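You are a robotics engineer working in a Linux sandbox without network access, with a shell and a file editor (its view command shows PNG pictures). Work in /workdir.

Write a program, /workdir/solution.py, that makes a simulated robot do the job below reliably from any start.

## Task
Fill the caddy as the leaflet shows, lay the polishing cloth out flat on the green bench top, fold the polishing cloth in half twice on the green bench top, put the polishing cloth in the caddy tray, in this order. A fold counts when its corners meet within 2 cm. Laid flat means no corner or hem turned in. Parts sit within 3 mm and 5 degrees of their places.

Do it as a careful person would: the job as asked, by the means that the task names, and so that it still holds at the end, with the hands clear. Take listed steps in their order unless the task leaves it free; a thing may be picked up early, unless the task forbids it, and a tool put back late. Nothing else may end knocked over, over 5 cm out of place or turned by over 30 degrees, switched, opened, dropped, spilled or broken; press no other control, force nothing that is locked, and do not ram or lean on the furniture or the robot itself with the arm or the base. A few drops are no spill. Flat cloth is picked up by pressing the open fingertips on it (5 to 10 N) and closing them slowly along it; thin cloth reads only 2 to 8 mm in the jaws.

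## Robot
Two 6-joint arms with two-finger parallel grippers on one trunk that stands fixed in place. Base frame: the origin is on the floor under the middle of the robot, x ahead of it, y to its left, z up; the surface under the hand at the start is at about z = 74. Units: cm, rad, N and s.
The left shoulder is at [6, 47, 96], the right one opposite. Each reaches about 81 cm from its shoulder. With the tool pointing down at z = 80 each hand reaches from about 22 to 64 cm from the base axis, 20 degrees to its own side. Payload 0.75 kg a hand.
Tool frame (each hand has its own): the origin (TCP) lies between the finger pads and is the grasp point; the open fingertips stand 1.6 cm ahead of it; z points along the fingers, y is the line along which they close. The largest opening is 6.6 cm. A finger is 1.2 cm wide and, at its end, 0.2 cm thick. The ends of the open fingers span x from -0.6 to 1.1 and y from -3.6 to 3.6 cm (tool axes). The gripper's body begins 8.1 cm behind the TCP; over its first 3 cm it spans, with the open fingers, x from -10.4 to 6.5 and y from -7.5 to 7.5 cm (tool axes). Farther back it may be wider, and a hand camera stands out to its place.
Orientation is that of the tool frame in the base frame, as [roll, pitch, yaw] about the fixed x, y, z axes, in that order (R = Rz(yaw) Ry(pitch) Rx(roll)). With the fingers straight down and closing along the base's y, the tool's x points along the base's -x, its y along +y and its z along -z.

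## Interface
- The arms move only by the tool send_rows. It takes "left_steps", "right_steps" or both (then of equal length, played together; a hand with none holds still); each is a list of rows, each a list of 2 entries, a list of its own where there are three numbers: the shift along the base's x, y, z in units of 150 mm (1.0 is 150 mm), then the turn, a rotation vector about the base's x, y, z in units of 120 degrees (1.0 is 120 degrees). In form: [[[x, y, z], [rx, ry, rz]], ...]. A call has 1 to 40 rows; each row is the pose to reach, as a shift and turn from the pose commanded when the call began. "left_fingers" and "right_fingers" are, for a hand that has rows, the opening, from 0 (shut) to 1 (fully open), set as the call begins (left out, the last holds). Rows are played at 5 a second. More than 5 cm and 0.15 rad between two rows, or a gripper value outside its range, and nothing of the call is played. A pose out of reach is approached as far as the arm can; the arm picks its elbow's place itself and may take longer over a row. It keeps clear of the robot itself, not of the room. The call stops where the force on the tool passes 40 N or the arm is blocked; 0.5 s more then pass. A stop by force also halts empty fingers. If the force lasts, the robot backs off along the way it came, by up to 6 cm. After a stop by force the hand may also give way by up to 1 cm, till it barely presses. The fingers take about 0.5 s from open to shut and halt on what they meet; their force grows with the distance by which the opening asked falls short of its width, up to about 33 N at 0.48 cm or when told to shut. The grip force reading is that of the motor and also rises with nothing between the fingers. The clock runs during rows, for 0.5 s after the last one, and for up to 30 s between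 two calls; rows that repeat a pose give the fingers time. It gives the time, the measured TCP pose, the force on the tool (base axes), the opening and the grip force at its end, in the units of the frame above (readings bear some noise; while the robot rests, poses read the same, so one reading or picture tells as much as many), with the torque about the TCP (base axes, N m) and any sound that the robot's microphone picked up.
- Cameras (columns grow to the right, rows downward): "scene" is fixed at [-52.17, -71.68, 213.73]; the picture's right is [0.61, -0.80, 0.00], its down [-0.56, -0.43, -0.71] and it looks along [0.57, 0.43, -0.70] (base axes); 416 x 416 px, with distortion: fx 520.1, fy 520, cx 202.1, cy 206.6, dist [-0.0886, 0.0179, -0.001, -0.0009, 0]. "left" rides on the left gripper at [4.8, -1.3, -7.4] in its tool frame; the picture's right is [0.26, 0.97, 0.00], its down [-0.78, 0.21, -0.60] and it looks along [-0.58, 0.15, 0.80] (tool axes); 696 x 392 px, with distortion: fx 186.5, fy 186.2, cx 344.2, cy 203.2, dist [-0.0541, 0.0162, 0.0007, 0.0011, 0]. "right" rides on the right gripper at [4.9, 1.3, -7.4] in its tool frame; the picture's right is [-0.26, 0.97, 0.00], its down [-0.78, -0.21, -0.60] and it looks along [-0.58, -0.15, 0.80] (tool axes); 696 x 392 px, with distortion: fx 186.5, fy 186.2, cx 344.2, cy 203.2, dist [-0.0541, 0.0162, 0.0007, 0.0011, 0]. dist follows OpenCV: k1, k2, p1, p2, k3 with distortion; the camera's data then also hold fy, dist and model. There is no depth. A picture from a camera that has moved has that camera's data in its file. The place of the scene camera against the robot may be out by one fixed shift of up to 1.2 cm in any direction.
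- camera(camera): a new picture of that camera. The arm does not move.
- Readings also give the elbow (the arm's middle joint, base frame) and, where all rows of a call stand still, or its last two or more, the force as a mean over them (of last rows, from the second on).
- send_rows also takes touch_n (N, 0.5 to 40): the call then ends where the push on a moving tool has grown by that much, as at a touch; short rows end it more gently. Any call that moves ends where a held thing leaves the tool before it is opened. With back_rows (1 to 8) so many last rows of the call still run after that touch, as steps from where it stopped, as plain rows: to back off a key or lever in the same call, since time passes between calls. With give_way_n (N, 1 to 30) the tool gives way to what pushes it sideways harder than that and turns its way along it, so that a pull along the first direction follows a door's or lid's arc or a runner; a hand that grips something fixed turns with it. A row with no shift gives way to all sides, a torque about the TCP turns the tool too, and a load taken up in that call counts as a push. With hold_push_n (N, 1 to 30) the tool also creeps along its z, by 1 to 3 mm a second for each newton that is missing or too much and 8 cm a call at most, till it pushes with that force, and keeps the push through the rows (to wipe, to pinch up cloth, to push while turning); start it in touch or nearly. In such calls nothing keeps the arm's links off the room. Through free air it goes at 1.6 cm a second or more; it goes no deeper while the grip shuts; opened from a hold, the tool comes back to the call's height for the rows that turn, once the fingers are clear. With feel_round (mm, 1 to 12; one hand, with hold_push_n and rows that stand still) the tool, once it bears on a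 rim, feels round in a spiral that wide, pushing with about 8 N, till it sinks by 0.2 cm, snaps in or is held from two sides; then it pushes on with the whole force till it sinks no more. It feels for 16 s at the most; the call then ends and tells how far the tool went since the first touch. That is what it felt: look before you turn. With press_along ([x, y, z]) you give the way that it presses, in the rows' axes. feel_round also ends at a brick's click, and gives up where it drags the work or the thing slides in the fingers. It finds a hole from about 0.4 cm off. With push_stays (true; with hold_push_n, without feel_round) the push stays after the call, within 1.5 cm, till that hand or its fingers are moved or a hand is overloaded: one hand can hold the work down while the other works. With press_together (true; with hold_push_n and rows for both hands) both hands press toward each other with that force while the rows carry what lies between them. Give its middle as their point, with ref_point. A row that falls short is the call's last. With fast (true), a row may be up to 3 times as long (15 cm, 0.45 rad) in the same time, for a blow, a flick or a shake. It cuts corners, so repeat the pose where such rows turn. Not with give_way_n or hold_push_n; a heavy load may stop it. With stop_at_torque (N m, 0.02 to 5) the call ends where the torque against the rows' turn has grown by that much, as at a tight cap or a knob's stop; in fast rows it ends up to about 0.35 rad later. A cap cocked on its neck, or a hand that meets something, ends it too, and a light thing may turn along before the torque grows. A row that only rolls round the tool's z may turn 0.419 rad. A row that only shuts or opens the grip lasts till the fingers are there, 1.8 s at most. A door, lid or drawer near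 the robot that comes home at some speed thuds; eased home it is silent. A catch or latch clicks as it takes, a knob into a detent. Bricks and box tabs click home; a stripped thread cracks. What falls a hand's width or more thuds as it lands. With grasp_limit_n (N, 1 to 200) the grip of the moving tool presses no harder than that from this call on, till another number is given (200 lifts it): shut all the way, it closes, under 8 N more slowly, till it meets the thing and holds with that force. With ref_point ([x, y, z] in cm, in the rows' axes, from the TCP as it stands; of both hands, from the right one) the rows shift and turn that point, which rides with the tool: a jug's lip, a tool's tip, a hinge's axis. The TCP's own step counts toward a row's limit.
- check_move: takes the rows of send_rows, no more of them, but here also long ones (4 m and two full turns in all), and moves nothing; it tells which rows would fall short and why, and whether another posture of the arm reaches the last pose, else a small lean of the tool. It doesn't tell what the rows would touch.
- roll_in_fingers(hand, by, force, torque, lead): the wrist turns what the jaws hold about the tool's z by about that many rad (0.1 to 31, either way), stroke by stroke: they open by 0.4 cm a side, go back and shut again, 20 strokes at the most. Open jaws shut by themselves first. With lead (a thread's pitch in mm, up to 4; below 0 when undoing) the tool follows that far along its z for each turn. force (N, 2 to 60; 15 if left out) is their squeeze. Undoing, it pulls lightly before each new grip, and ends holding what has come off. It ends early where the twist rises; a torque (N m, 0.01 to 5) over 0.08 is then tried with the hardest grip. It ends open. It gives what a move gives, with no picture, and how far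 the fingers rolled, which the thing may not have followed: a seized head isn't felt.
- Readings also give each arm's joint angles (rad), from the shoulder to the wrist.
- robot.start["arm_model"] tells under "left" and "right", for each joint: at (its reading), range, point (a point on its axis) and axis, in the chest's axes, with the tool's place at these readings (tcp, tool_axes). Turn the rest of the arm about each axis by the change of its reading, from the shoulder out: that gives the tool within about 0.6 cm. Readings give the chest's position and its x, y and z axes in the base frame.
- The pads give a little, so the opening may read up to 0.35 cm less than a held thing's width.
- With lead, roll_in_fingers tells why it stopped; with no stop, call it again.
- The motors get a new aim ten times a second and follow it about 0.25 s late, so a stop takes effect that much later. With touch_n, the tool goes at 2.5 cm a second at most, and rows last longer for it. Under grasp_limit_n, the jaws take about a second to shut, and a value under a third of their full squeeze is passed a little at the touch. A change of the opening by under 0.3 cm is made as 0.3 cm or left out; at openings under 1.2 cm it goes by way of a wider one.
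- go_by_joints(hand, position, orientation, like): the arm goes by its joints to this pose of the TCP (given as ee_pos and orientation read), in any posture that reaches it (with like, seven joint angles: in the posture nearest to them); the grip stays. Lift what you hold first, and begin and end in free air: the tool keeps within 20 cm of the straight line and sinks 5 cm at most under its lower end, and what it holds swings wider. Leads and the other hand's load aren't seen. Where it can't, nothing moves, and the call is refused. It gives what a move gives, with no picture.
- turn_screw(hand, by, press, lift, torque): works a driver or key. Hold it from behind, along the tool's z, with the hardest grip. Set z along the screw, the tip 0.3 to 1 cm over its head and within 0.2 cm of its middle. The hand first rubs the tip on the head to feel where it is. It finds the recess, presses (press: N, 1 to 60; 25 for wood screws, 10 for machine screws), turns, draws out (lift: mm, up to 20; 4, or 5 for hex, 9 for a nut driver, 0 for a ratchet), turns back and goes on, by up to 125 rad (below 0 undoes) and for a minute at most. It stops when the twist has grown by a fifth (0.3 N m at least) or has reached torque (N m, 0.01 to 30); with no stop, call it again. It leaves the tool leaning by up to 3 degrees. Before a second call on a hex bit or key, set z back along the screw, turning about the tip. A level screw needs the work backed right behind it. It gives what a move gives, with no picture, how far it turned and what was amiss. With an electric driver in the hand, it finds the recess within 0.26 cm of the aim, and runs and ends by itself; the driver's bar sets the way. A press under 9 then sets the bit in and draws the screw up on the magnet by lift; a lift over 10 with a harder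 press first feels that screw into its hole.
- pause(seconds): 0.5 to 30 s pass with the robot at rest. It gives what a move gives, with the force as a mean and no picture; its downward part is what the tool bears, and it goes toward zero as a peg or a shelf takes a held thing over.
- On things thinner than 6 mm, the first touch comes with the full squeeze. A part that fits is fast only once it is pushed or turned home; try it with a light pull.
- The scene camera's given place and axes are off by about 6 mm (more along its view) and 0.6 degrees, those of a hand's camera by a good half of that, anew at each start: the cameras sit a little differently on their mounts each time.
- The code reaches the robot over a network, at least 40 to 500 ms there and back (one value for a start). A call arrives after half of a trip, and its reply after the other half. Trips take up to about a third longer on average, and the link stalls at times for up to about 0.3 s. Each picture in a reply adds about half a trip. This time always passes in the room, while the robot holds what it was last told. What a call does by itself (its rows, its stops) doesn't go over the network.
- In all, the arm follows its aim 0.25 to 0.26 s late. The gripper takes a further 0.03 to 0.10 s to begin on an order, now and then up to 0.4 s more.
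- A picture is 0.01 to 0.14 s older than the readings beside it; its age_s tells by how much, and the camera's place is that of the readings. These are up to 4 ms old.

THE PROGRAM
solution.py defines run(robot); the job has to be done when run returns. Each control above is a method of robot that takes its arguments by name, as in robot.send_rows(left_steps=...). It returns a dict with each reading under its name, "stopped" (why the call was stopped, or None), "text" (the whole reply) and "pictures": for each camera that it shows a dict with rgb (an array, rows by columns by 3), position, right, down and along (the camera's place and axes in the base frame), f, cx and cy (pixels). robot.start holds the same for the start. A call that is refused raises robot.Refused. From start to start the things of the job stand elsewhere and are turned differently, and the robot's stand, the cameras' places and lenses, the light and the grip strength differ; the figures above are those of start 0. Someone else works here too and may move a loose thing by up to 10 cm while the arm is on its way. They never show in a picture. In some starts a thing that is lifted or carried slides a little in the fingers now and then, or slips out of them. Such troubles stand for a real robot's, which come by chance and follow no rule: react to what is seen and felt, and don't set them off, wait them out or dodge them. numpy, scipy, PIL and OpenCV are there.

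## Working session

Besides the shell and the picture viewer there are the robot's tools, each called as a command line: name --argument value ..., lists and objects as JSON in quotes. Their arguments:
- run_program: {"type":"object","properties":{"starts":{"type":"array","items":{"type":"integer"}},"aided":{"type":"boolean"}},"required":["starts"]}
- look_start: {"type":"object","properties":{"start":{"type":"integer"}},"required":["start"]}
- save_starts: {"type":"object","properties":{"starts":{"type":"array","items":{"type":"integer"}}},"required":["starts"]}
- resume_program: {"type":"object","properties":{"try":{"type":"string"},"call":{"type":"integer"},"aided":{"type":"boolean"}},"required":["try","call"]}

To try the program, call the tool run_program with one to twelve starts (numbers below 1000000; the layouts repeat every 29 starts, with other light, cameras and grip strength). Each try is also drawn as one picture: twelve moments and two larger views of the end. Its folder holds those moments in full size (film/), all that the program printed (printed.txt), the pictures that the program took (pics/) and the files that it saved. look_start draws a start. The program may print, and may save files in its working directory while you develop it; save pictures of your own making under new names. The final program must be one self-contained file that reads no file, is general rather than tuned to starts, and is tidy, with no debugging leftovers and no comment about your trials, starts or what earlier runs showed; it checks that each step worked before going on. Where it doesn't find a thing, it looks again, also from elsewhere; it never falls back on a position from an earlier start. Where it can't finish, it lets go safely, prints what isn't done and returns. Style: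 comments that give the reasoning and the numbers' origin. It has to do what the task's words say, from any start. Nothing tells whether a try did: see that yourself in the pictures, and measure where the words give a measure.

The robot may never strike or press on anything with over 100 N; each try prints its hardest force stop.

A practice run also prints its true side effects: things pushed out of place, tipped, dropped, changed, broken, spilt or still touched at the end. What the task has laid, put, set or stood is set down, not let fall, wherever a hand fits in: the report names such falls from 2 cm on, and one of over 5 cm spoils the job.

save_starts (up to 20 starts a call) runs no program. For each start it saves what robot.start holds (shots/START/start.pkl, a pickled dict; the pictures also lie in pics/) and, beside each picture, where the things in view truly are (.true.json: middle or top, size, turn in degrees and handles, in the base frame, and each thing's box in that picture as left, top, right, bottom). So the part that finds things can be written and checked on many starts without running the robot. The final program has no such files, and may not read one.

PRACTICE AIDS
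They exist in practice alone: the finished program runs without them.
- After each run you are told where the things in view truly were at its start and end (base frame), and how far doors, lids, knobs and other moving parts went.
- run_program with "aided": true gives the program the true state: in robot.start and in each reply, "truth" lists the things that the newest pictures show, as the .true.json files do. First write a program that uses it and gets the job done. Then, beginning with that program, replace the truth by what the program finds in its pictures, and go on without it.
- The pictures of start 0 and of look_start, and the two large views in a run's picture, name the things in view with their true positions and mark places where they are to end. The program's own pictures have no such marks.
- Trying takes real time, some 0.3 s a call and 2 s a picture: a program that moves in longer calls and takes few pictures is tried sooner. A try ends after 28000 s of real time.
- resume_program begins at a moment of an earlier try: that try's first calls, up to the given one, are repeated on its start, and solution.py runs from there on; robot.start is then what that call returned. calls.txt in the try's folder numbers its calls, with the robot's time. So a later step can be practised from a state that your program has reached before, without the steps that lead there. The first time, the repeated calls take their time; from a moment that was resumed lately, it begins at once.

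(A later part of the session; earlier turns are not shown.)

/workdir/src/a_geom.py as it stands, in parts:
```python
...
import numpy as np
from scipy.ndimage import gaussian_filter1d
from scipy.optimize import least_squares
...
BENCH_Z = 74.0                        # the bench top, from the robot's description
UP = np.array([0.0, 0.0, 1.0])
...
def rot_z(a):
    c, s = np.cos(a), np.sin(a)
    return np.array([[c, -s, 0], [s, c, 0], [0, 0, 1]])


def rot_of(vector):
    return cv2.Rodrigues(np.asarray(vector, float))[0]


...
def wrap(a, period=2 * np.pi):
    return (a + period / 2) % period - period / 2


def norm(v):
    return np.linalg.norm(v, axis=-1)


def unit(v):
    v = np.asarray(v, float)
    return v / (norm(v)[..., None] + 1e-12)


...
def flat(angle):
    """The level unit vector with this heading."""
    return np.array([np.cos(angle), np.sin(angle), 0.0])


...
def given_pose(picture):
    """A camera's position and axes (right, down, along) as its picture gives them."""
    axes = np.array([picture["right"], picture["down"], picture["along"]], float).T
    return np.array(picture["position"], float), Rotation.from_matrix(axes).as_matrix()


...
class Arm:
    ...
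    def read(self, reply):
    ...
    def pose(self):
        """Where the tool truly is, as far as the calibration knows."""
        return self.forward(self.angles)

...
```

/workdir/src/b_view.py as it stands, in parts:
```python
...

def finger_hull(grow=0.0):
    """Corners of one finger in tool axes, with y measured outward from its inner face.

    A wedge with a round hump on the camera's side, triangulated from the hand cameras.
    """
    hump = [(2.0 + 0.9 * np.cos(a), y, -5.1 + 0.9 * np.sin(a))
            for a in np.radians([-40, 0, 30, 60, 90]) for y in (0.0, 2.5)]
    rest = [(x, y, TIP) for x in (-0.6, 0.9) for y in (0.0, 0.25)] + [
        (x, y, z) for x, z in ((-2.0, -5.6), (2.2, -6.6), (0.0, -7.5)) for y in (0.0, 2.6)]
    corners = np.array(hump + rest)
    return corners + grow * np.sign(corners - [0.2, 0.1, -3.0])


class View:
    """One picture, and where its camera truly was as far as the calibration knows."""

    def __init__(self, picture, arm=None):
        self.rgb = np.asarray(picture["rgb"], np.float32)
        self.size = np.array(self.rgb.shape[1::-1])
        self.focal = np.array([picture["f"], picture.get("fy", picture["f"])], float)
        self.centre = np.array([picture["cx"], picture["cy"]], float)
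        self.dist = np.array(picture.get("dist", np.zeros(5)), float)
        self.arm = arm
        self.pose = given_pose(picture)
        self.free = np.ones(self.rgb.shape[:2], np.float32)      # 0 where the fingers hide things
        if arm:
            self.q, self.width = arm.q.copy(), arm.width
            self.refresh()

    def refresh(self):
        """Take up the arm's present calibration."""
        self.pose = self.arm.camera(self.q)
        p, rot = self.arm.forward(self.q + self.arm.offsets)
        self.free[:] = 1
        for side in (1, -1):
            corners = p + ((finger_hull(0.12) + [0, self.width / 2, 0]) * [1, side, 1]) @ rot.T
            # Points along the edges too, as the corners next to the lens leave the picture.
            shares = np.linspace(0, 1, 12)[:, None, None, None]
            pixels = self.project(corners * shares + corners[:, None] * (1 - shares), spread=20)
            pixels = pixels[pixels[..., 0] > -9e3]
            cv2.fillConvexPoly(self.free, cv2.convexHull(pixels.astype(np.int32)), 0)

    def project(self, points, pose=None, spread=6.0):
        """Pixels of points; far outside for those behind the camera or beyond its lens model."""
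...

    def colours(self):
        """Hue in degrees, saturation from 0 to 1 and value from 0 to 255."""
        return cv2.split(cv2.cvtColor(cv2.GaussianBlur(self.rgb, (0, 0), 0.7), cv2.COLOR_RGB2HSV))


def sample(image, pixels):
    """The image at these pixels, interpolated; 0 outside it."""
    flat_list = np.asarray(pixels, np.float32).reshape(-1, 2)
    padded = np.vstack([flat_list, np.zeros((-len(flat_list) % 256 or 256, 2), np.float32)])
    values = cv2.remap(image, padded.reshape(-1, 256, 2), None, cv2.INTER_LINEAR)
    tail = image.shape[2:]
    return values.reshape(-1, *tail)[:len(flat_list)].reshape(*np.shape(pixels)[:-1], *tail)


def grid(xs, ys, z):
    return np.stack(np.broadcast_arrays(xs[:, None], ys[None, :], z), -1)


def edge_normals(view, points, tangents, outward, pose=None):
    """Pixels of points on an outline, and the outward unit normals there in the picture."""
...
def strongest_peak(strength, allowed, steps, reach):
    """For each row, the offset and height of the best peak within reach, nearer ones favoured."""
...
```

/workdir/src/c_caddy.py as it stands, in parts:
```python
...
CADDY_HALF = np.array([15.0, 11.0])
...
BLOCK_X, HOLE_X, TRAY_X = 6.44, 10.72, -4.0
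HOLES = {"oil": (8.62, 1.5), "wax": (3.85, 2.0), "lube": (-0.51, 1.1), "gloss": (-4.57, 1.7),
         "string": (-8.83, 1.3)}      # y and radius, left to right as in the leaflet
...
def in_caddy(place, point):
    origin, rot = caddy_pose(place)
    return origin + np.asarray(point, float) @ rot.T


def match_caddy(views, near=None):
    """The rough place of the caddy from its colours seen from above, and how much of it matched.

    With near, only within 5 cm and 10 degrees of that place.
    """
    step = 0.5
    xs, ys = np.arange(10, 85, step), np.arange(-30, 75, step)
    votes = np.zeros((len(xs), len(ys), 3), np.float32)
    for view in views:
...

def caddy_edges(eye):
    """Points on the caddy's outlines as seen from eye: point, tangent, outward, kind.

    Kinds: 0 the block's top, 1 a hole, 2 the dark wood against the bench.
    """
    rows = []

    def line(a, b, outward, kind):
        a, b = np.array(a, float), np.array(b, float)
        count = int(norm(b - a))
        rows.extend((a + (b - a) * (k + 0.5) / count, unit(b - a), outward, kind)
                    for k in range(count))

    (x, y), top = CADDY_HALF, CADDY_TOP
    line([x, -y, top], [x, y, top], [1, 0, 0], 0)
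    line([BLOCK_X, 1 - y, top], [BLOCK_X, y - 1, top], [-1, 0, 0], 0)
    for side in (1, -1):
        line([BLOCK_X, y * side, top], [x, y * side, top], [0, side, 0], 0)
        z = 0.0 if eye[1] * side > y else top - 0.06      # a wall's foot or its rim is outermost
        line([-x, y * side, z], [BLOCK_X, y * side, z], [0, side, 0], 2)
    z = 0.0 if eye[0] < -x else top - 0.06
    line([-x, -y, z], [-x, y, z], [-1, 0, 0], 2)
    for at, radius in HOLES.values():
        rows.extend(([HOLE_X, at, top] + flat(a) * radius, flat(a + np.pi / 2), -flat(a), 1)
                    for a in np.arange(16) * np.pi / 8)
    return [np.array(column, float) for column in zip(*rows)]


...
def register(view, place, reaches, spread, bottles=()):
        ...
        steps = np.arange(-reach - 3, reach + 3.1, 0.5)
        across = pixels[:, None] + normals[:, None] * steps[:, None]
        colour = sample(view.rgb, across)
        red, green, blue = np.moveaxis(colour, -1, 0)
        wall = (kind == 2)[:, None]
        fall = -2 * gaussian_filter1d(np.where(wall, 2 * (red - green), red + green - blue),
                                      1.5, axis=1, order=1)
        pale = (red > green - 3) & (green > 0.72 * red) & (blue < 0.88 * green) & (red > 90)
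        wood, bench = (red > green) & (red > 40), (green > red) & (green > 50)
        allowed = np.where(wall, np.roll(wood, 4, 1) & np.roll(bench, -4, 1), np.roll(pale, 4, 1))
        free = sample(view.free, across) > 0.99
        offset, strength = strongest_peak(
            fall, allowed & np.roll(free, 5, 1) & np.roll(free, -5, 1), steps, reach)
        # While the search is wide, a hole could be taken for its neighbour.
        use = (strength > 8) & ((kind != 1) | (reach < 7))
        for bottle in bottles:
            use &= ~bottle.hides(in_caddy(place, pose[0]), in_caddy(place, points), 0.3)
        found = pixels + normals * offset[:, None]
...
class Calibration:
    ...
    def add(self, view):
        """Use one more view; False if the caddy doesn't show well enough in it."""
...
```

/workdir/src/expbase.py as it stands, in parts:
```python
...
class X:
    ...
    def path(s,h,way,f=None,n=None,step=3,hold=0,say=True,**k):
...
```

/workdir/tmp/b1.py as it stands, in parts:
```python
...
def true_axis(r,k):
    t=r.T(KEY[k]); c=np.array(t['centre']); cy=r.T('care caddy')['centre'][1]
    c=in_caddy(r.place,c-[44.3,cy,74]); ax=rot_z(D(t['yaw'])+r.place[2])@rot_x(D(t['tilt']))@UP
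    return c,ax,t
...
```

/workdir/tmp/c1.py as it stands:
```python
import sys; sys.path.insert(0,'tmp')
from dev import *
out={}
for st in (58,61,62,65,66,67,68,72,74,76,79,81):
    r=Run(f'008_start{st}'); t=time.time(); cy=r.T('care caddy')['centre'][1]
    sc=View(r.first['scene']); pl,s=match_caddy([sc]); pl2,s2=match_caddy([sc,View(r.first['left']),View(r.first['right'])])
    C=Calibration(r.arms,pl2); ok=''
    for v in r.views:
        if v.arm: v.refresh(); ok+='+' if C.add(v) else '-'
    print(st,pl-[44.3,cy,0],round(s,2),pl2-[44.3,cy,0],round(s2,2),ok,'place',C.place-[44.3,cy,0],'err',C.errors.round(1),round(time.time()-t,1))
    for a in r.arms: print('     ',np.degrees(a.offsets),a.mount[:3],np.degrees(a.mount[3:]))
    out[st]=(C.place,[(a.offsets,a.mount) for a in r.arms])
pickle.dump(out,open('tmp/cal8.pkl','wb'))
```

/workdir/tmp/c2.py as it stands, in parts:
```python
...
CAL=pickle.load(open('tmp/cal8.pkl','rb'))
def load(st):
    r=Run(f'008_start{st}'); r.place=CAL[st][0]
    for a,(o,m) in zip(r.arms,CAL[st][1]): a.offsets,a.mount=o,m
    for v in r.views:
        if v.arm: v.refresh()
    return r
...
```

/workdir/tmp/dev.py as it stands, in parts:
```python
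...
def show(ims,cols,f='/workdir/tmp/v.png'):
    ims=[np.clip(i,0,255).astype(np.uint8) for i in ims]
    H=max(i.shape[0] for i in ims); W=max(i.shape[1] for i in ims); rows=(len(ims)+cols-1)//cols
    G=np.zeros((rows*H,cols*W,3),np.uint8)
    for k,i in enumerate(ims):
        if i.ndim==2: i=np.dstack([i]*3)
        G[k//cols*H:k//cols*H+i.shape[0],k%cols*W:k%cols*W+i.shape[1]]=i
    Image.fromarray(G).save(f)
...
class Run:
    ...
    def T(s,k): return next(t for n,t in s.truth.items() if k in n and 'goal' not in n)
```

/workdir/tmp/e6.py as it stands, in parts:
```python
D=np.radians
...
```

```bash
cd /workdir && python3 - <<'E'
s=open('src/b_view.py').read()
s=s.replace('''        self.arm = arm
        self.pose = given_pose(picture)
''','''        self.arm = arm
        self.pose = given_pose(picture)
        self.hue, self.sat, self.val = colours_of(self.rgb)
''')
i=s.index('    def colours(self):'); j=s.index('def sample(')
s=s[:i].rstrip()+'\n\n\n'+s[j:]
s=s.replace('''class View:''','''def colours_of(rgb):
    """Hue in degrees, saturation from 0 to 1 and value from 0 to 255, with the cast taken out.

    The bench is in every picture, so its green serves as the reference for the white balance.
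    """
    smooth = cv2.GaussianBlur(rgb, (0, 0), 0.7)
    hue, sat, val = cv2.split(cv2.cvtColor(smooth, cv2.COLOR_RGB2HSV))
    bench = (hue > 62) & (hue < 170) & (sat > 0.08) & (sat < 0.3) & (val > 90) & (val < 240)
    if bench.sum() > 3000:
        smooth *= np.median(smooth[bench][:, 1:2] / smooth[bench], axis=0) * np.float32(BENCH_GREEN)
    return cv2.split(cv2.cvtColor(smooth, cv2.COLOR_RGB2HSV))


def ramp(values, zero, one):
    return np.clip((values - zero) / (one - zero), 0, 1)


class View:''')
s=s.replace('''def finger_hull(''','''BENCH_GREEN = (0.89, 1.0, 0.85)       # the bench's red, green and blue in an average picture


def finger_hull(''')
s=s.replace('''

def sample(''','''
    def hue_near(self, hue, within):
        """1 for pixels within so many degrees of a hue, falling to 0 at half as many again."""
        return ramp(np.abs(wrap(self.hue - hue, 360)), 1.5 * within, within)

    def bench(self):
        return self.hue_near(108, 36) * ramp(self.sat, 0.05, 0.09) * ramp(self.sat, 0.38, 0.3)


def sample(''',1)
s+='''

def match_shape(votes, xs, ys, pattern, reach, yaws, near=None):
    """The place (x, y, yaw) where a shape fits best into maps of votes, and its mean vote.

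    pattern(x, y) gives a weight map for each map of votes, in the shape's own frame, out to
    reach cm. With near, only places within 5 cm of it count.
    """
    cells = np.arange(-reach, reach + 0.01, xs[1] - xs[0])
    best = (None, -np.inf)
    for yaw in yaws:
        weights = pattern(*np.moveaxis(grid(cells, cells, 0.0) @ rot_z(yaw), -1, 0)[:2])
        score = sum(cv2.filter2D(v, -1, w.astype(np.float32), borderType=cv2.BORDER_CONSTANT)
                    for v, w in zip(votes, weights)) / sum(w.sum() for w in weights)
        if near is not None:
            score[np.hypot(xs[:, None] - near[0], ys - near[1]) > 5] = -np.inf
        i, j = np.unravel_index(score.argmax(), score.shape)
        if score[i, j] > best[1]:
            best = (np.array([xs[i], ys[j], yaw]), score[i, j])
    return best


def votes_from_above(views, kinds, xs, ys, z):
    """For each kind of colour, a map of the level z: +1 for each view that shows it, else -1."""
    total = 0
    for view in views:
        maps = (2 * np.dstack(kinds(view)) - 1) * (view.free * (view.val > 35))[..., None]
        total = total + sample(maps.astype(np.float32), view.project(grid(xs, ys, z)))
    return cv2.split(total)
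'''
open('src/b_view.py','w').write(s)

s=open('src/c_caddy.py').read()
i=s.index('def match_caddy'); j=s.index('def caddy_edges')
s=s[:i]+'''def wood(view):
    return view.hue_near(24, 7) * ramp(view.sat, 0.2, 0.3)


def match_caddy(views, near=None):
    """The rough place of the caddy from its colours seen from above, and how well it matched."""
    def kinds(view):
        block = view.hue_near(46, 11) * ramp(view.sat, 0.2, 0.28) * ramp(view.sat, 0.75, 0.65)
        return block, wood(view), view.bench()

    def pattern(x, y):
        outside = np.maximum(np.abs(x) - CADDY_HALF[0], np.abs(y) - CADDY_HALF[1])
        hole = np.any([np.hypot(x - HOLE_X, y - at) < r for at, r in HOLES.values()], axis=0)
        return (2.0 * ((outside < 0) & (x > BLOCK_X) & ~hole), (outside < 0) & (x < BLOCK_X),
                (outside > 0.5) & (outside < 2.5))

    xs, ys = np.arange(10, 85, 0.5), np.arange(-30, 75, 0.5)
    yaws = np.radians(np.arange(-45, 46, 3) if near is None else np.degrees(near[2]) + np.arange(-10, 11, 2))
    return match_shape(votes_from_above(views, kinds, xs, ys, BENCH_Z + 2.5), xs, ys, pattern, 21,
                       yaws, near)


'''+s[j:]
s=s.replace('''        wood, bench = (red > green) & (red > 40), (green > red) & (green > 50)
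        allowed = np.where(wall, np.roll(wood, 4, 1) & np.roll(bench, -4, 1), np.roll(pale, 4, 1))''','''        brown, bench = (red > green) & (red > 40), (green > red) & (green > 50)
        allowed = np.where(wall, np.roll(brown, 4, 1) & np.roll(bench, -4, 1), np.roll(pale, 4, 1))''')
open('src/c_caddy.py','w').write(s)
E
cat > src/d_bottle.py <<'E'


# ---------------------------------------------------------------- the bottles

CAP_HEIGHT = 1.5
# Radius, height, where the shoulder begins and the cap's radius, as measured in the pictures,
# and the body's hue in degrees (None for white). Each bottle fits only the hole of its name.
# They are listed in the order of filling, which keeps the side where the hand is free.
BOTTLES = {"string": (1.2, 9.0, 6.7, 0.66, 112), "gloss": (1.6, 11.0, 8.5, 0.88, 216),
           "lube": (1.0, 8.0, 6.5, 1.0, None), "wax": (1.9, 6.0, 4.5, 1.9, 8),
           "oil": (1.4, 9.5, 7.1, 0.77, 49)}


class Bottle:
    """A bottle's shape, and where it was last seen: the middle of its base and its axis."""

    def __init__(self, name):
        self.name = name
        self.radius, self.height, self.shoulder, self.cap_radius, self.hue = BOTTLES[name]
        self.neck = self.height - CAP_HEIGHT
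        self.base = self.axis = None
        self.views = []               # the views that show it where it is
        self.seated = False

    def at(self, along):
        return self.base + self.axis * along

    def maps(self, view):
        """How much each pixel looks like the body, a label and the cap."""
        if self.name not in view.cache:
            white = view.hue_near(42, 14) * ramp(view.sat, 0.38, 0.29) * ramp(view.val, 65, 85)
            white = np.maximum(white, ramp(view.sat, 0.16, 0.1) * ramp(view.val, 130, 170)
                               * (1 - view.bench()))
            if self.hue is None:
                body = white
            else:                     # the bench is a dull green, and the wood a dull orange
                least = {112: 0.3, 216: 0.18, 8: 0.45, 49: 0.52}[self.hue]
                body = (view.hue_near(self.hue, 8 if self.hue == 8 else 0.12 * self.hue + 8)
                        * ramp(view.sat, least, least + 0.12) * ramp(view.val, 20, 32))
            cap = np.maximum(ramp(view.val, 62, 45) * (1 - body),
                             ramp(view.sat, 0.26, 0.18) * ramp(view.val, 125, 100) * (1 - view.bench()))
            view.cache[self.name] = np.dstack([body, white, cap, view.free]).astype(np.float32)
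        return view.cache[self.name]

    def likeness(self, views, bases, axes):
        """For many poses at once: how well the colours agree (-1 to 1), and how much was seen."""
        r, rc, top = self.radius, self.cap_radius, self.height
        # Probes as (along the axis, toward the camera, sideways).
        body = [(s, r * np.cos(a), r * np.sin(a)) for a in (-0.8, 0.0, 0.8)
                for s in np.linspace(0.5, self.shoulder - 0.3, 6)]
        cap = [(top - s, rc * np.cos(a), rc * np.sin(a)) for a in (-0.6, 0.6) for s in (0.4, 1.1)]
        lid = [(top, 0.55 * rc * np.cos(a), 0.55 * rc * np.sin(a)) for a in np.arange(4) * np.pi / 2]
        beside = [(s, 0, side * (r + 0.5)) for side in (1, -1)
                  for s in np.linspace(0.5, self.shoulder, 4)] + [(-0.6, r, 0), (-0.6, -r, 0)]
        probes = np.array(body + cap + lid + beside)
        part = np.repeat(np.arange(4), [len(body), len(cap), len(lid), len(beside)])
        labelled = np.abs(probes[:, 0] - 0.5 * self.shoulder - 0.6) < 2.0
        total = weights = 0
        for view in views:
            sight = view.pose[0] - bases - axes * top / 2
            cosine = (unit(sight) * axes).sum(1)[:, None]
            sine = np.sqrt(1 - np.minimum(cosine ** 2, 1))
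            sideways = unit(np.cross(axes, sight))
            frames = np.stack([axes, np.cross(sideways, axes), sideways], 1)
            is_body, is_label, is_cap, free = np.moveaxis(
                sample(self.maps(view), view.project(bases[:, None] + probes @ frames)), -1, 0)
            agree = np.choose(part, [np.maximum(is_body, 0.8 * is_label * labelled), is_cap, is_cap,
                                     1 - is_body])
            weight = np.choose(part, [sine, 1.5 * sine, 1.5 * np.maximum(cosine, 0), 0.7 * sine])
            weight = weight * (free > 0.9) * np.minimum(1, 35 / norm(sight))[:, None]
            # To be not of the body's colour is common, so it earns less than a miss costs.
            total = total + (weight * (2 * agree - 1 - 0.6 * (part == 3))).sum(1)
            weights = weights + weight.sum(1)
        return total / (weights + 8), weights / 30

    def shows_in(self, views):
        """How well the views agree with the known pose, and about how many of them saw it."""
        return [value[0] for value in self.likeness(views, self.base[None], self.axis[None])]

    def search(self, views, xs, ys):
        """Look for the bottle in any pose within a part of the bench; True if it is found."""
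        rng = np.random.default_rng(0)
        cells = np.stack(np.meshgrid(xs, ys, BENCH_Z + np.arange(1, 9.1), indexing="ij"), -1)
        sums = sum(sample(self.maps(view), view.project(cells))[..., [0, 3]] * [1, 1] for view in views)
        votes = gaussian_filter(sums[..., 0] / (sums[..., 1] + 1.5), 0.8)
        found = []
        for _ in range(6 if self.hue is None else 3):
            peak = cells.reshape(-1, 3)[votes.argmax()]
            votes[norm(cells - peak) < 5] = 0
            # Random poses through the peak, a third each standing, lying and leaning; then
            # ever smaller variations of the best ones.
            rise = rng.choice([0, 1, 2], 900)
            rise = np.choose(rise, [0.0, 1.0, rng.uniform(0.15, 0.8, 900)])
            turn = rng.uniform(0, 2 * np.pi, 900)
            axes = np.c_[np.c_[np.cos(turn), np.sin(turn)] * np.sqrt(1 - rise ** 2)[:, None], rise]
            middles = (peak + rng.normal(0, 0.5, (900, 3))
                       + axes * rng.uniform(-0.3, 0.5, (900, 1)) * self.height)
            for step in (0.6, 0.45, 0.3, 0.2, 0.1):
                middles[:, 2] = np.maximum(middles[:, 2], BENCH_Z - 0.2 + np.abs(axes[:, 2])
                                           * self.height / 2 + self.radius * norm(axes[:, :2]))
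                score = self.likeness(views, middles - axes * self.height / 2, axes)[0]
                order = np.argsort(-score)[:15]
                best = (score[order[0]], middles[order[0]], axes[order[0]])
                shake = rng.normal(0, step, (2, 240, 3)) * (np.arange(240) >= 15)[:, None]
                middles = np.tile(middles[order], (16, 1)) + shake[0]
                axes = unit(np.tile(axes[order], (16, 1)) + 0.3 * shake[1])
            found.append(best)
        score, middle, self.axis = max(found, key=lambda f: f[0])
        self.base = middle - self.axis * self.height / 2
        self.scores = sorted([f[0] for f in found])[::-1]
        self.refine(views)
        return score

    def outline(self, eye):
        """The outline as seen from eye, in the bottle's frame, and that frame.

        Rows of point, tangent, outward direction and whether the point is on the cap.
        """
        sideways = unit(np.cross(self.axis, eye - self.base))
        frame = np.array([np.cross(sideways, self.axis), sideways, self.axis])
        out, _, up = frame @ (eye - self.base)
        r, rc = self.radius, self.cap_radius
        slope = unit([self.neck - self.shoulder + 1e-6, r - rc])
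        rows = []
        for radius, low, high, on_cap in ((r, 0.3, self.shoulder - 0.2, 0),
                                          (rc, self.neck + 0.3, self.height - 0.3, 1)):
            if out > radius:
                for a in np.arccos(radius / out) * np.array([1, -1]):
                    rows += [(flat(a) * radius + UP * s, UP, flat(a), on_cap)
                             for s in np.linspace(low, high, 3 if on_cap else 12)]
        # A rim is an outline where just one of the faces that meet there is turned to the eye.
        for radius, s, below, above, on_cap in ((r, 0.0, (0, -1), (1, 0), 0),
                                                (r, self.shoulder, (1, 0), slope, 0),
                                                (rc, self.height, (1, 0), (0, 1), 1)):
            for a in (np.arange(20) + 0.5) * np.pi / 10:
                sight = np.array([out * np.cos(a) - radius, up - s])
                if (sight @ below > 0) != (sight @ above > 0):
                    mean = np.add(below, above)
                    rows.append((flat(a) * radius + UP * s, flat(a + np.pi / 2),
                                 flat(a) * mean[0] + UP * mean[1], on_cap))
        # The near side of the cap's lower edge.
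        rows += [(flat(a) * rc + UP * self.neck, flat(a + np.pi / 2), -UP, 1)
                 for a in np.linspace(-0.9, 0.9, 5) if slope @ [out * np.cos(a) - rc, up - self.neck] > 3]
        return [np.array(column, float) for column in zip(*rows)], frame

    def edges(self, view, reach):
        """Points of the outline (bottle's frame), that frame, and their edges in the picture."""
        (points, tangents, outward, on_cap), frame = self.outline(view.pose[0])
        pixels, normals = edge_normals(view, self.base + points @ frame, tangents @ frame, outward @ frame)
        steps = np.arange(-reach - 3, reach + 3.1, 0.5)
        across = pixels[:, None] + normals[:, None] * steps[:, None]
        change = 2 * norm(gaussian_filter1d(sample(view.rgb, across), 1.5, axis=1, order=1))
        is_body, is_label, is_cap, free = np.moveaxis(sample(self.maps(view), across), -1, 0)
        inside = np.where(on_cap[:, None] > 0, is_cap, np.maximum(is_body, is_label))
        allowed = ((np.roll(inside, 4, 1) > np.roll(inside, -4, 1) + 0.3)
                   & (np.roll(free, 4, 1) > 0.99) & (np.roll(free, -4, 1) > 0.99))
        offset, strength = strongest_peak(change, allowed, steps, reach)
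        use = strength > 4
        return points[use], frame, (pixels + normals * offset[:, None])[use], normals[use]

    def refine(self, views, reaches=(5, 3, 2), prior=None):
        """Fit the pose to the bottle's edges in the views; returns how many edge points fit.

        prior(base, axis) gives further misfits, in units of about a pixel's.
        """
        for reach in reaches:
            middle, axis = self.at(self.height / 2), self.axis
            sights = [(view, *self.edges(view, reach)) for view in views]

            def misfit(change):
                turn = rot_of(change[3:])
                base = middle + change[:3] - turn @ axis * self.height / 2
                off = [((view.project(base + points @ frame @ turn.T) - found) * normals).sum(1)
                       for view, points, frame, found, normals in sights]
                return np.concatenate(off + [change * [1, 1, 1, 4, 4, 4], [100 * change[3:] @ axis],
                                             prior(base, turn @ axis) if prior else []])

            count = sum(len(sight[1]) for sight in sights)
            fit = least_squares(misfit, np.zeros(6), loss=lambda z: robust(z, count), f_scale=reach / 4,
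                                x_scale=[1, 1, 1, 0.2, 0.2, 0.2], max_nfev=8)
            self.axis = rot_of(fit.x[3:]) @ axis
            self.base = middle + fit.x[:3] - self.axis * self.height / 2
        return int((np.abs(fit.fun[:count]) < 1).sum())

    def distance(self, points):
        """From points to the bottle's surface; below 0 inside."""
        along = (points - self.base) @ self.axis
        out = norm(points - self.base - along[..., None] * self.axis)
        radius = np.interp(along, [self.shoulder, self.neck + 1e-3], [self.radius, self.cap_radius])
        return box_distance(np.stack([out - radius, np.abs(along - self.height / 2) - self.height / 2], -1))

    def hides(self, eye, points, margin=0.0):
        """Which of the points lie behind the bottle as seen from eye."""
        shares = np.linspace(0.1, 1, 50)[:, None, None]
        return (self.distance(eye + (points - eye) * shares) < margin).any(0)


def robust(squares, count):
    """Cauchy's loss for the first count misfits, which may be wrong edges; plain for the others."""
    soft = np.arange(len(squares)) < count
    return np.where(soft, [np.log1p(squares), 1 / (1 + squares), -1 / (1 + squares) ** 2],
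                    [squares, np.ones_like(squares), np.zeros_like(squares)])


def box_distance(beyond):
    """The distance to a box from how far a point is beyond each pair of its faces."""
    return norm(np.maximum(beyond, 0)) + np.minimum(beyond.max(-1), 0)
E
sed -i 's/from scipy.ndimage import gaussian_filter1d/from scipy.ndimage import gaussian_filter, gaussian_filter1d/' src/a_geom.py
sed -i 's/^        self.hue, self.sat, self.val = colours_of(self.rgb)/&\n        self.cache = {}/; s/^        self.free\[:\] = 1/        self.free[:], self.cache = 1, {}/' src/b_view.py
cat > tmp/b3.py <<'E'
import sys; sys.path.insert(0,'tmp')
from b1 import *
def draw(v,B):
    im=v.rgb.copy()
    for b in B:
        (p,t,o,c),f=b.outline(v.pose[0])
        for u in v.project(b.base+p@f): cv2.circle(im,(int(round(u[0])),int(round(u[1]))),0,(255,0,255))
    return im
if __name__=='__main__':
  out={}
  for st in CAL:
    r=load(st); V=[v for v in r.views if v.name=='left'][:10]; t=time.time(); o=f'{st}'; out[st]=[]
    for k in BOTTLES:
        b=Bottle(k); s=b.search(V,np.arange(20,76,.9),r.place[1]+np.arange(-16,45,.9)); c,ax,T=true_axis(r,k)
        e=b.at(b.height/2)-c; o+=f" | {k[:4]} {s:.2f}/{b.scores[1]:.2f} e{norm(e):.2f} t{np.degrees(np.arccos(b.axis[2])):.0f}/{T['tilt']}"; out[st].append((b.base,b.axis))
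    print(o,round(time.time()-t,1))
  pickle.dump(out,open('tmp/bot8.pkl','wb'))
E
python3 tmp/c1.py | grep place | cut -c1-110; python3 tmp/b3.py
```

```text
58 [-0.3 12.5  0. ] 0.33 [1.7 0.5 0. ] 1.32 +++++++---+++-+ place [-0.35 -0.5  -0.01] err [0.5 0.9 0.6 0.7 0.5
61 [ 1.7 -0.5  0. ] 0.74 [ 0.7 -1.   0. ] 1.43 ++++++----+++-+ place [ 0.25 -0.05 -0.01] err [0.4 0.3 0.4 0.7 
62 [-0.3 -0.5  0. ] 0.76 [-0.3 -1.5  0. ] 1.75 ++++++-----------+++-+----+ place [-0.27  0.08 -0.  ] err [0.5 
65 [ 2.7 -2.   0. ] 0.68 [ 3.2 -1.   0. ] 1.61 +++++++---+++-+ place [-0.5   0.17  0.01] err [0.6 1.3 0.8 0.5 
66 [-0.8 -1.5  0. ] 0.88 [-0.3 -1.5  0. ] 1.98 ++++++----+++-+ place [-0.17  0.47  0.01] err [0.4 0.4 0.4 0.4 
67 [ 0.7 -0.5  0. ] 0.61 [ 0.7 -0.5  0. ] 1.6 +++++++---+++-+ place [-0.15  0.07 -0.  ] err [0.5 0.5 0.5 0.5 0
68 [ 0.7 12.5  0. ] 0.25 [0.2 0.5 0. ] 0.56 ++++++----+++-+ place [ 0.37 -0.48 -0.01] err [0.3 0.4 0.3 0.4 0.6
72 [0.7 0.  0. ] 0.5 [1.2 0.  0. ] 1.37 ++++++----+++-+ place [-0.3  -0.28 -0.01] err [0.2 0.4 0.3 0.2 0.3 0.5
74 [ 1.2 -3.5  0. ] 0.75 [ 0.7 -2.5  0. ] 1.72 ++++++----+++-+ place [-0.13  0.33  0.  ] err [0.6 0.4 0.4 0.5 
76 [-0.8 12.   0. ] 0.23 [-0.8 -1.5  0. ] 1.18 +++++++---+++-+ place [-0.16  0.43  0.01] err [0.8 0.7 0.5 1.2 
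79 [ 2.2 -2.5  0. ] 0.65 [ 2.2 -0.5  0. ] 1.58 +++++++---+++-+ place [-0.77 -0.33 -0.  ] err [0.5 0.8 0.8 0.5 
81 [ 0.2 -0.5  0. ] 0.89 [ 0.2 -0.5  0. ] 1.88 +++++++---+++-+ place [ 0.12 -0.07  0.  ] err [0.4 0.7 0.6 0.3 
58 | stri 0.41/0.41 e0.12 t92/90 | glos 0.64/0.64 e0.12 t1/0 | lube 0.25/0.24 e23.87 t102/0 | wax 0.51/0.22 e0.10 t2/0 | oil 0.60/0.48 e0.18 t1/0 3.1
61 | stri 0.40/0.38 e0.08 t91/90 | glos 0.65/0.64 e0.11 t0/0 | lube 0.36/0.35 e26.93 t62/0 | wax 0.43/0.25 e0.16 t92/90 | oil 0.56/0.56 e0.21 t0/0 3.1
62 | stri 0.48/0.42 e0.09 t1/0 | glos 0.64/0.60 e0.08 t0/0 | lube 0.45/0.39 e31.85 t89/73 | wax 0.66/0.36 e0.09 t0/0 | oil 0.59/0.54 e0.11 t0/0 2.9
65 | stri 0.55/0.52 e0.07 t0/0 | glos 0.50/0.36 e0.18 t91/90 | lube 0.28/0.27 e32.97 t47/90 | wax 0.51/0.43 e0.10 t1/0 | oil 0.60/0.59 e0.21 t1/0 2.9
66 | stri 0.54/0.49 e0.14 t77/79 | glos 0.61/0.60 e0.09 t0/0 | lube 0.43/0.29 e33.37 t73/0 | wax 0.49/0.45 e0.07 t0/0 | oil 0.16/0.15 e0.14 t91/90 2.9
67 | stri 0.50/0.45 e0.08 t0/0 | glos 0.68/0.67 e0.12 t90/90 | lube 0.32/0.31 e37.16 t73/0 | wax 0.51/0.33 e0.03 t1/0 | oil 0.50/0.48 e0.25 t91/90 2.8
68 | stri 0.42/0.25 e0.21 t92/90 | glos 0.52/0.52 e0.10 t0/0 | lube 0.38/0.36 e18.39 t56/0 | wax 0.52/0.36 e0.16 t2/0 | oil 0.43/0.43 e0.04 t1/0 2.8
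72 | stri 0.55/0.53 e0.12 t1/0 | glos 0.60/0.56 e0.11 t1/0 | lube 0.30/0.30 e22.95 t31/0 | wax 0.35/0.12 e0.09 t93/90 | oil 0.49/0.47 e0.04 t68/69 2.6
74 | stri 0.54/0.47 e0.10 t89/90 | glos 0.55/0.54 e0.04 t0/0 | lube 0.31/0.25 e11.41 t93/72 | wax 0.67/0.66 e0.16 t1/0 | oil 0.50/0.49 e0.18 t50/49 2.8
76 | stri 0.40/0.38 e0.18 t71/70 | glos 0.63/0.61 e0.32 t91/90 | lube 0.30/0.26 e38.36 t90/90 | wax 0.51/0.24 e0.17 t1/0 | oil 0.63/0.57 e0.12 t0/0 2.8
79 | stri 0.10/0.10 e9.23 t44/90 | glos 0.54/0.53 e0.23 t89/90 | lube 0.34/0.26 e17.78 t39/0 | wax 0.70/0.61 e0.07 t90/90 | oil 0.56/0.56 e0.07 t69/71 2.8
81 | stri 0.51/0.45 e0.09 t71/72 | glos 0.63/0.57 e0.09 t0/0 | lube 0.22/0.22 e42.78 t26/0 | wax 0.44/0.35 e0.06 t93/90 | oil 0.58/0.56 e0.11 t1/0 2.8
```

```bash
cd /workdir && cat > tmp/l1.py <<'E'
import sys; sys.path.insert(0,'tmp')
from b1 import *
ims=[]
for st in (62,76):
    r=load(st); t=r.T('leaflet'); cy=r.T('care caddy')['centre'][1]; c=in_caddy(r.place,np.array(t['centre'])-[44.3,cy,74]); Rz=rot_z(D(t['yaw']+90)+r.place[2]); print(t)
    V=[v for v in r.views if v.name=='left']
    for v in (V[3],V[5],V[11] if st==62 else V[2]):
        im=v.rgb.copy()
        P=np.array([[-9.65,-21,-13.25],[-9.65,21,-13.25],[9.65,21,13.25],[9.65,-21,13.25],[-9.65,-21,-13.25]])@Rz.T+c
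        for u in v.project(np.vstack([np.linspace(a,b,60) for a,b in zip(P,P[1:])])): cv2.circle(im,(int(u[0]),int(u[1])),1,(255,0,255),-1)
        ims.append(im)
show([cv2.resize(i,None,fx=.72,fy=.72,interpolation=cv2.INTER_AREA) for i in ims],3)
E
python3 tmp/l1.py
```

```text
{'name': 'caddy leaflet', 'centre': [79.2, 17.1, 87.3], 'size': [42.0, 19.3, 26.5], 'yaw': -107.0, 'tilt': 0, 'foot_top_z': [74.0, 100.5]}
{'name': 'caddy leaflet', 'centre': [78.0, 25.5, 87.3], 'size': [42.0, 19.3, 26.5], 'yaw': -92.0, 'tilt': 0, 'foot_top_z': [74.0, 100.5]}
```

View /workdir/tmp/v.png

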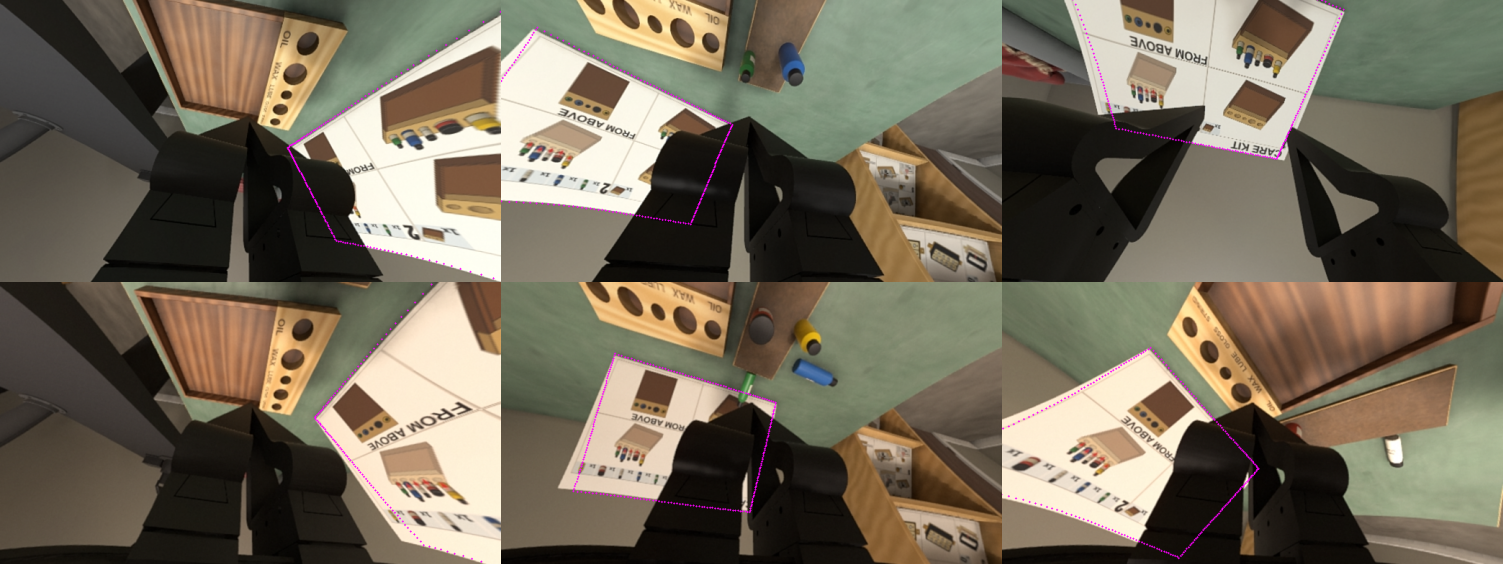

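```bash
cd /workdir && cat > tmp/l2.py <<'E'
import sys; sys.path.insert(0,'tmp')
from b1 import *
r=load(58); V=[v for v in r.views if v.name=='left']; ims=[]
for z in (74,79,84):
  for v in (V[7],V[8],V[9]):
    xs,ys=np.arange(32,2,-.125),np.arange(72,22,-.125); im=255*(sample(v.rgb,v.project(grid(xs,ys,float(z))))/255)**.5
    for x in range(5,31,5): im[int((32-x)*8),::4]=(255,0,0)
    ims.append(im)
show(ims,3)
E
python3 tmp/l2.py
```

```text
(no output)
```

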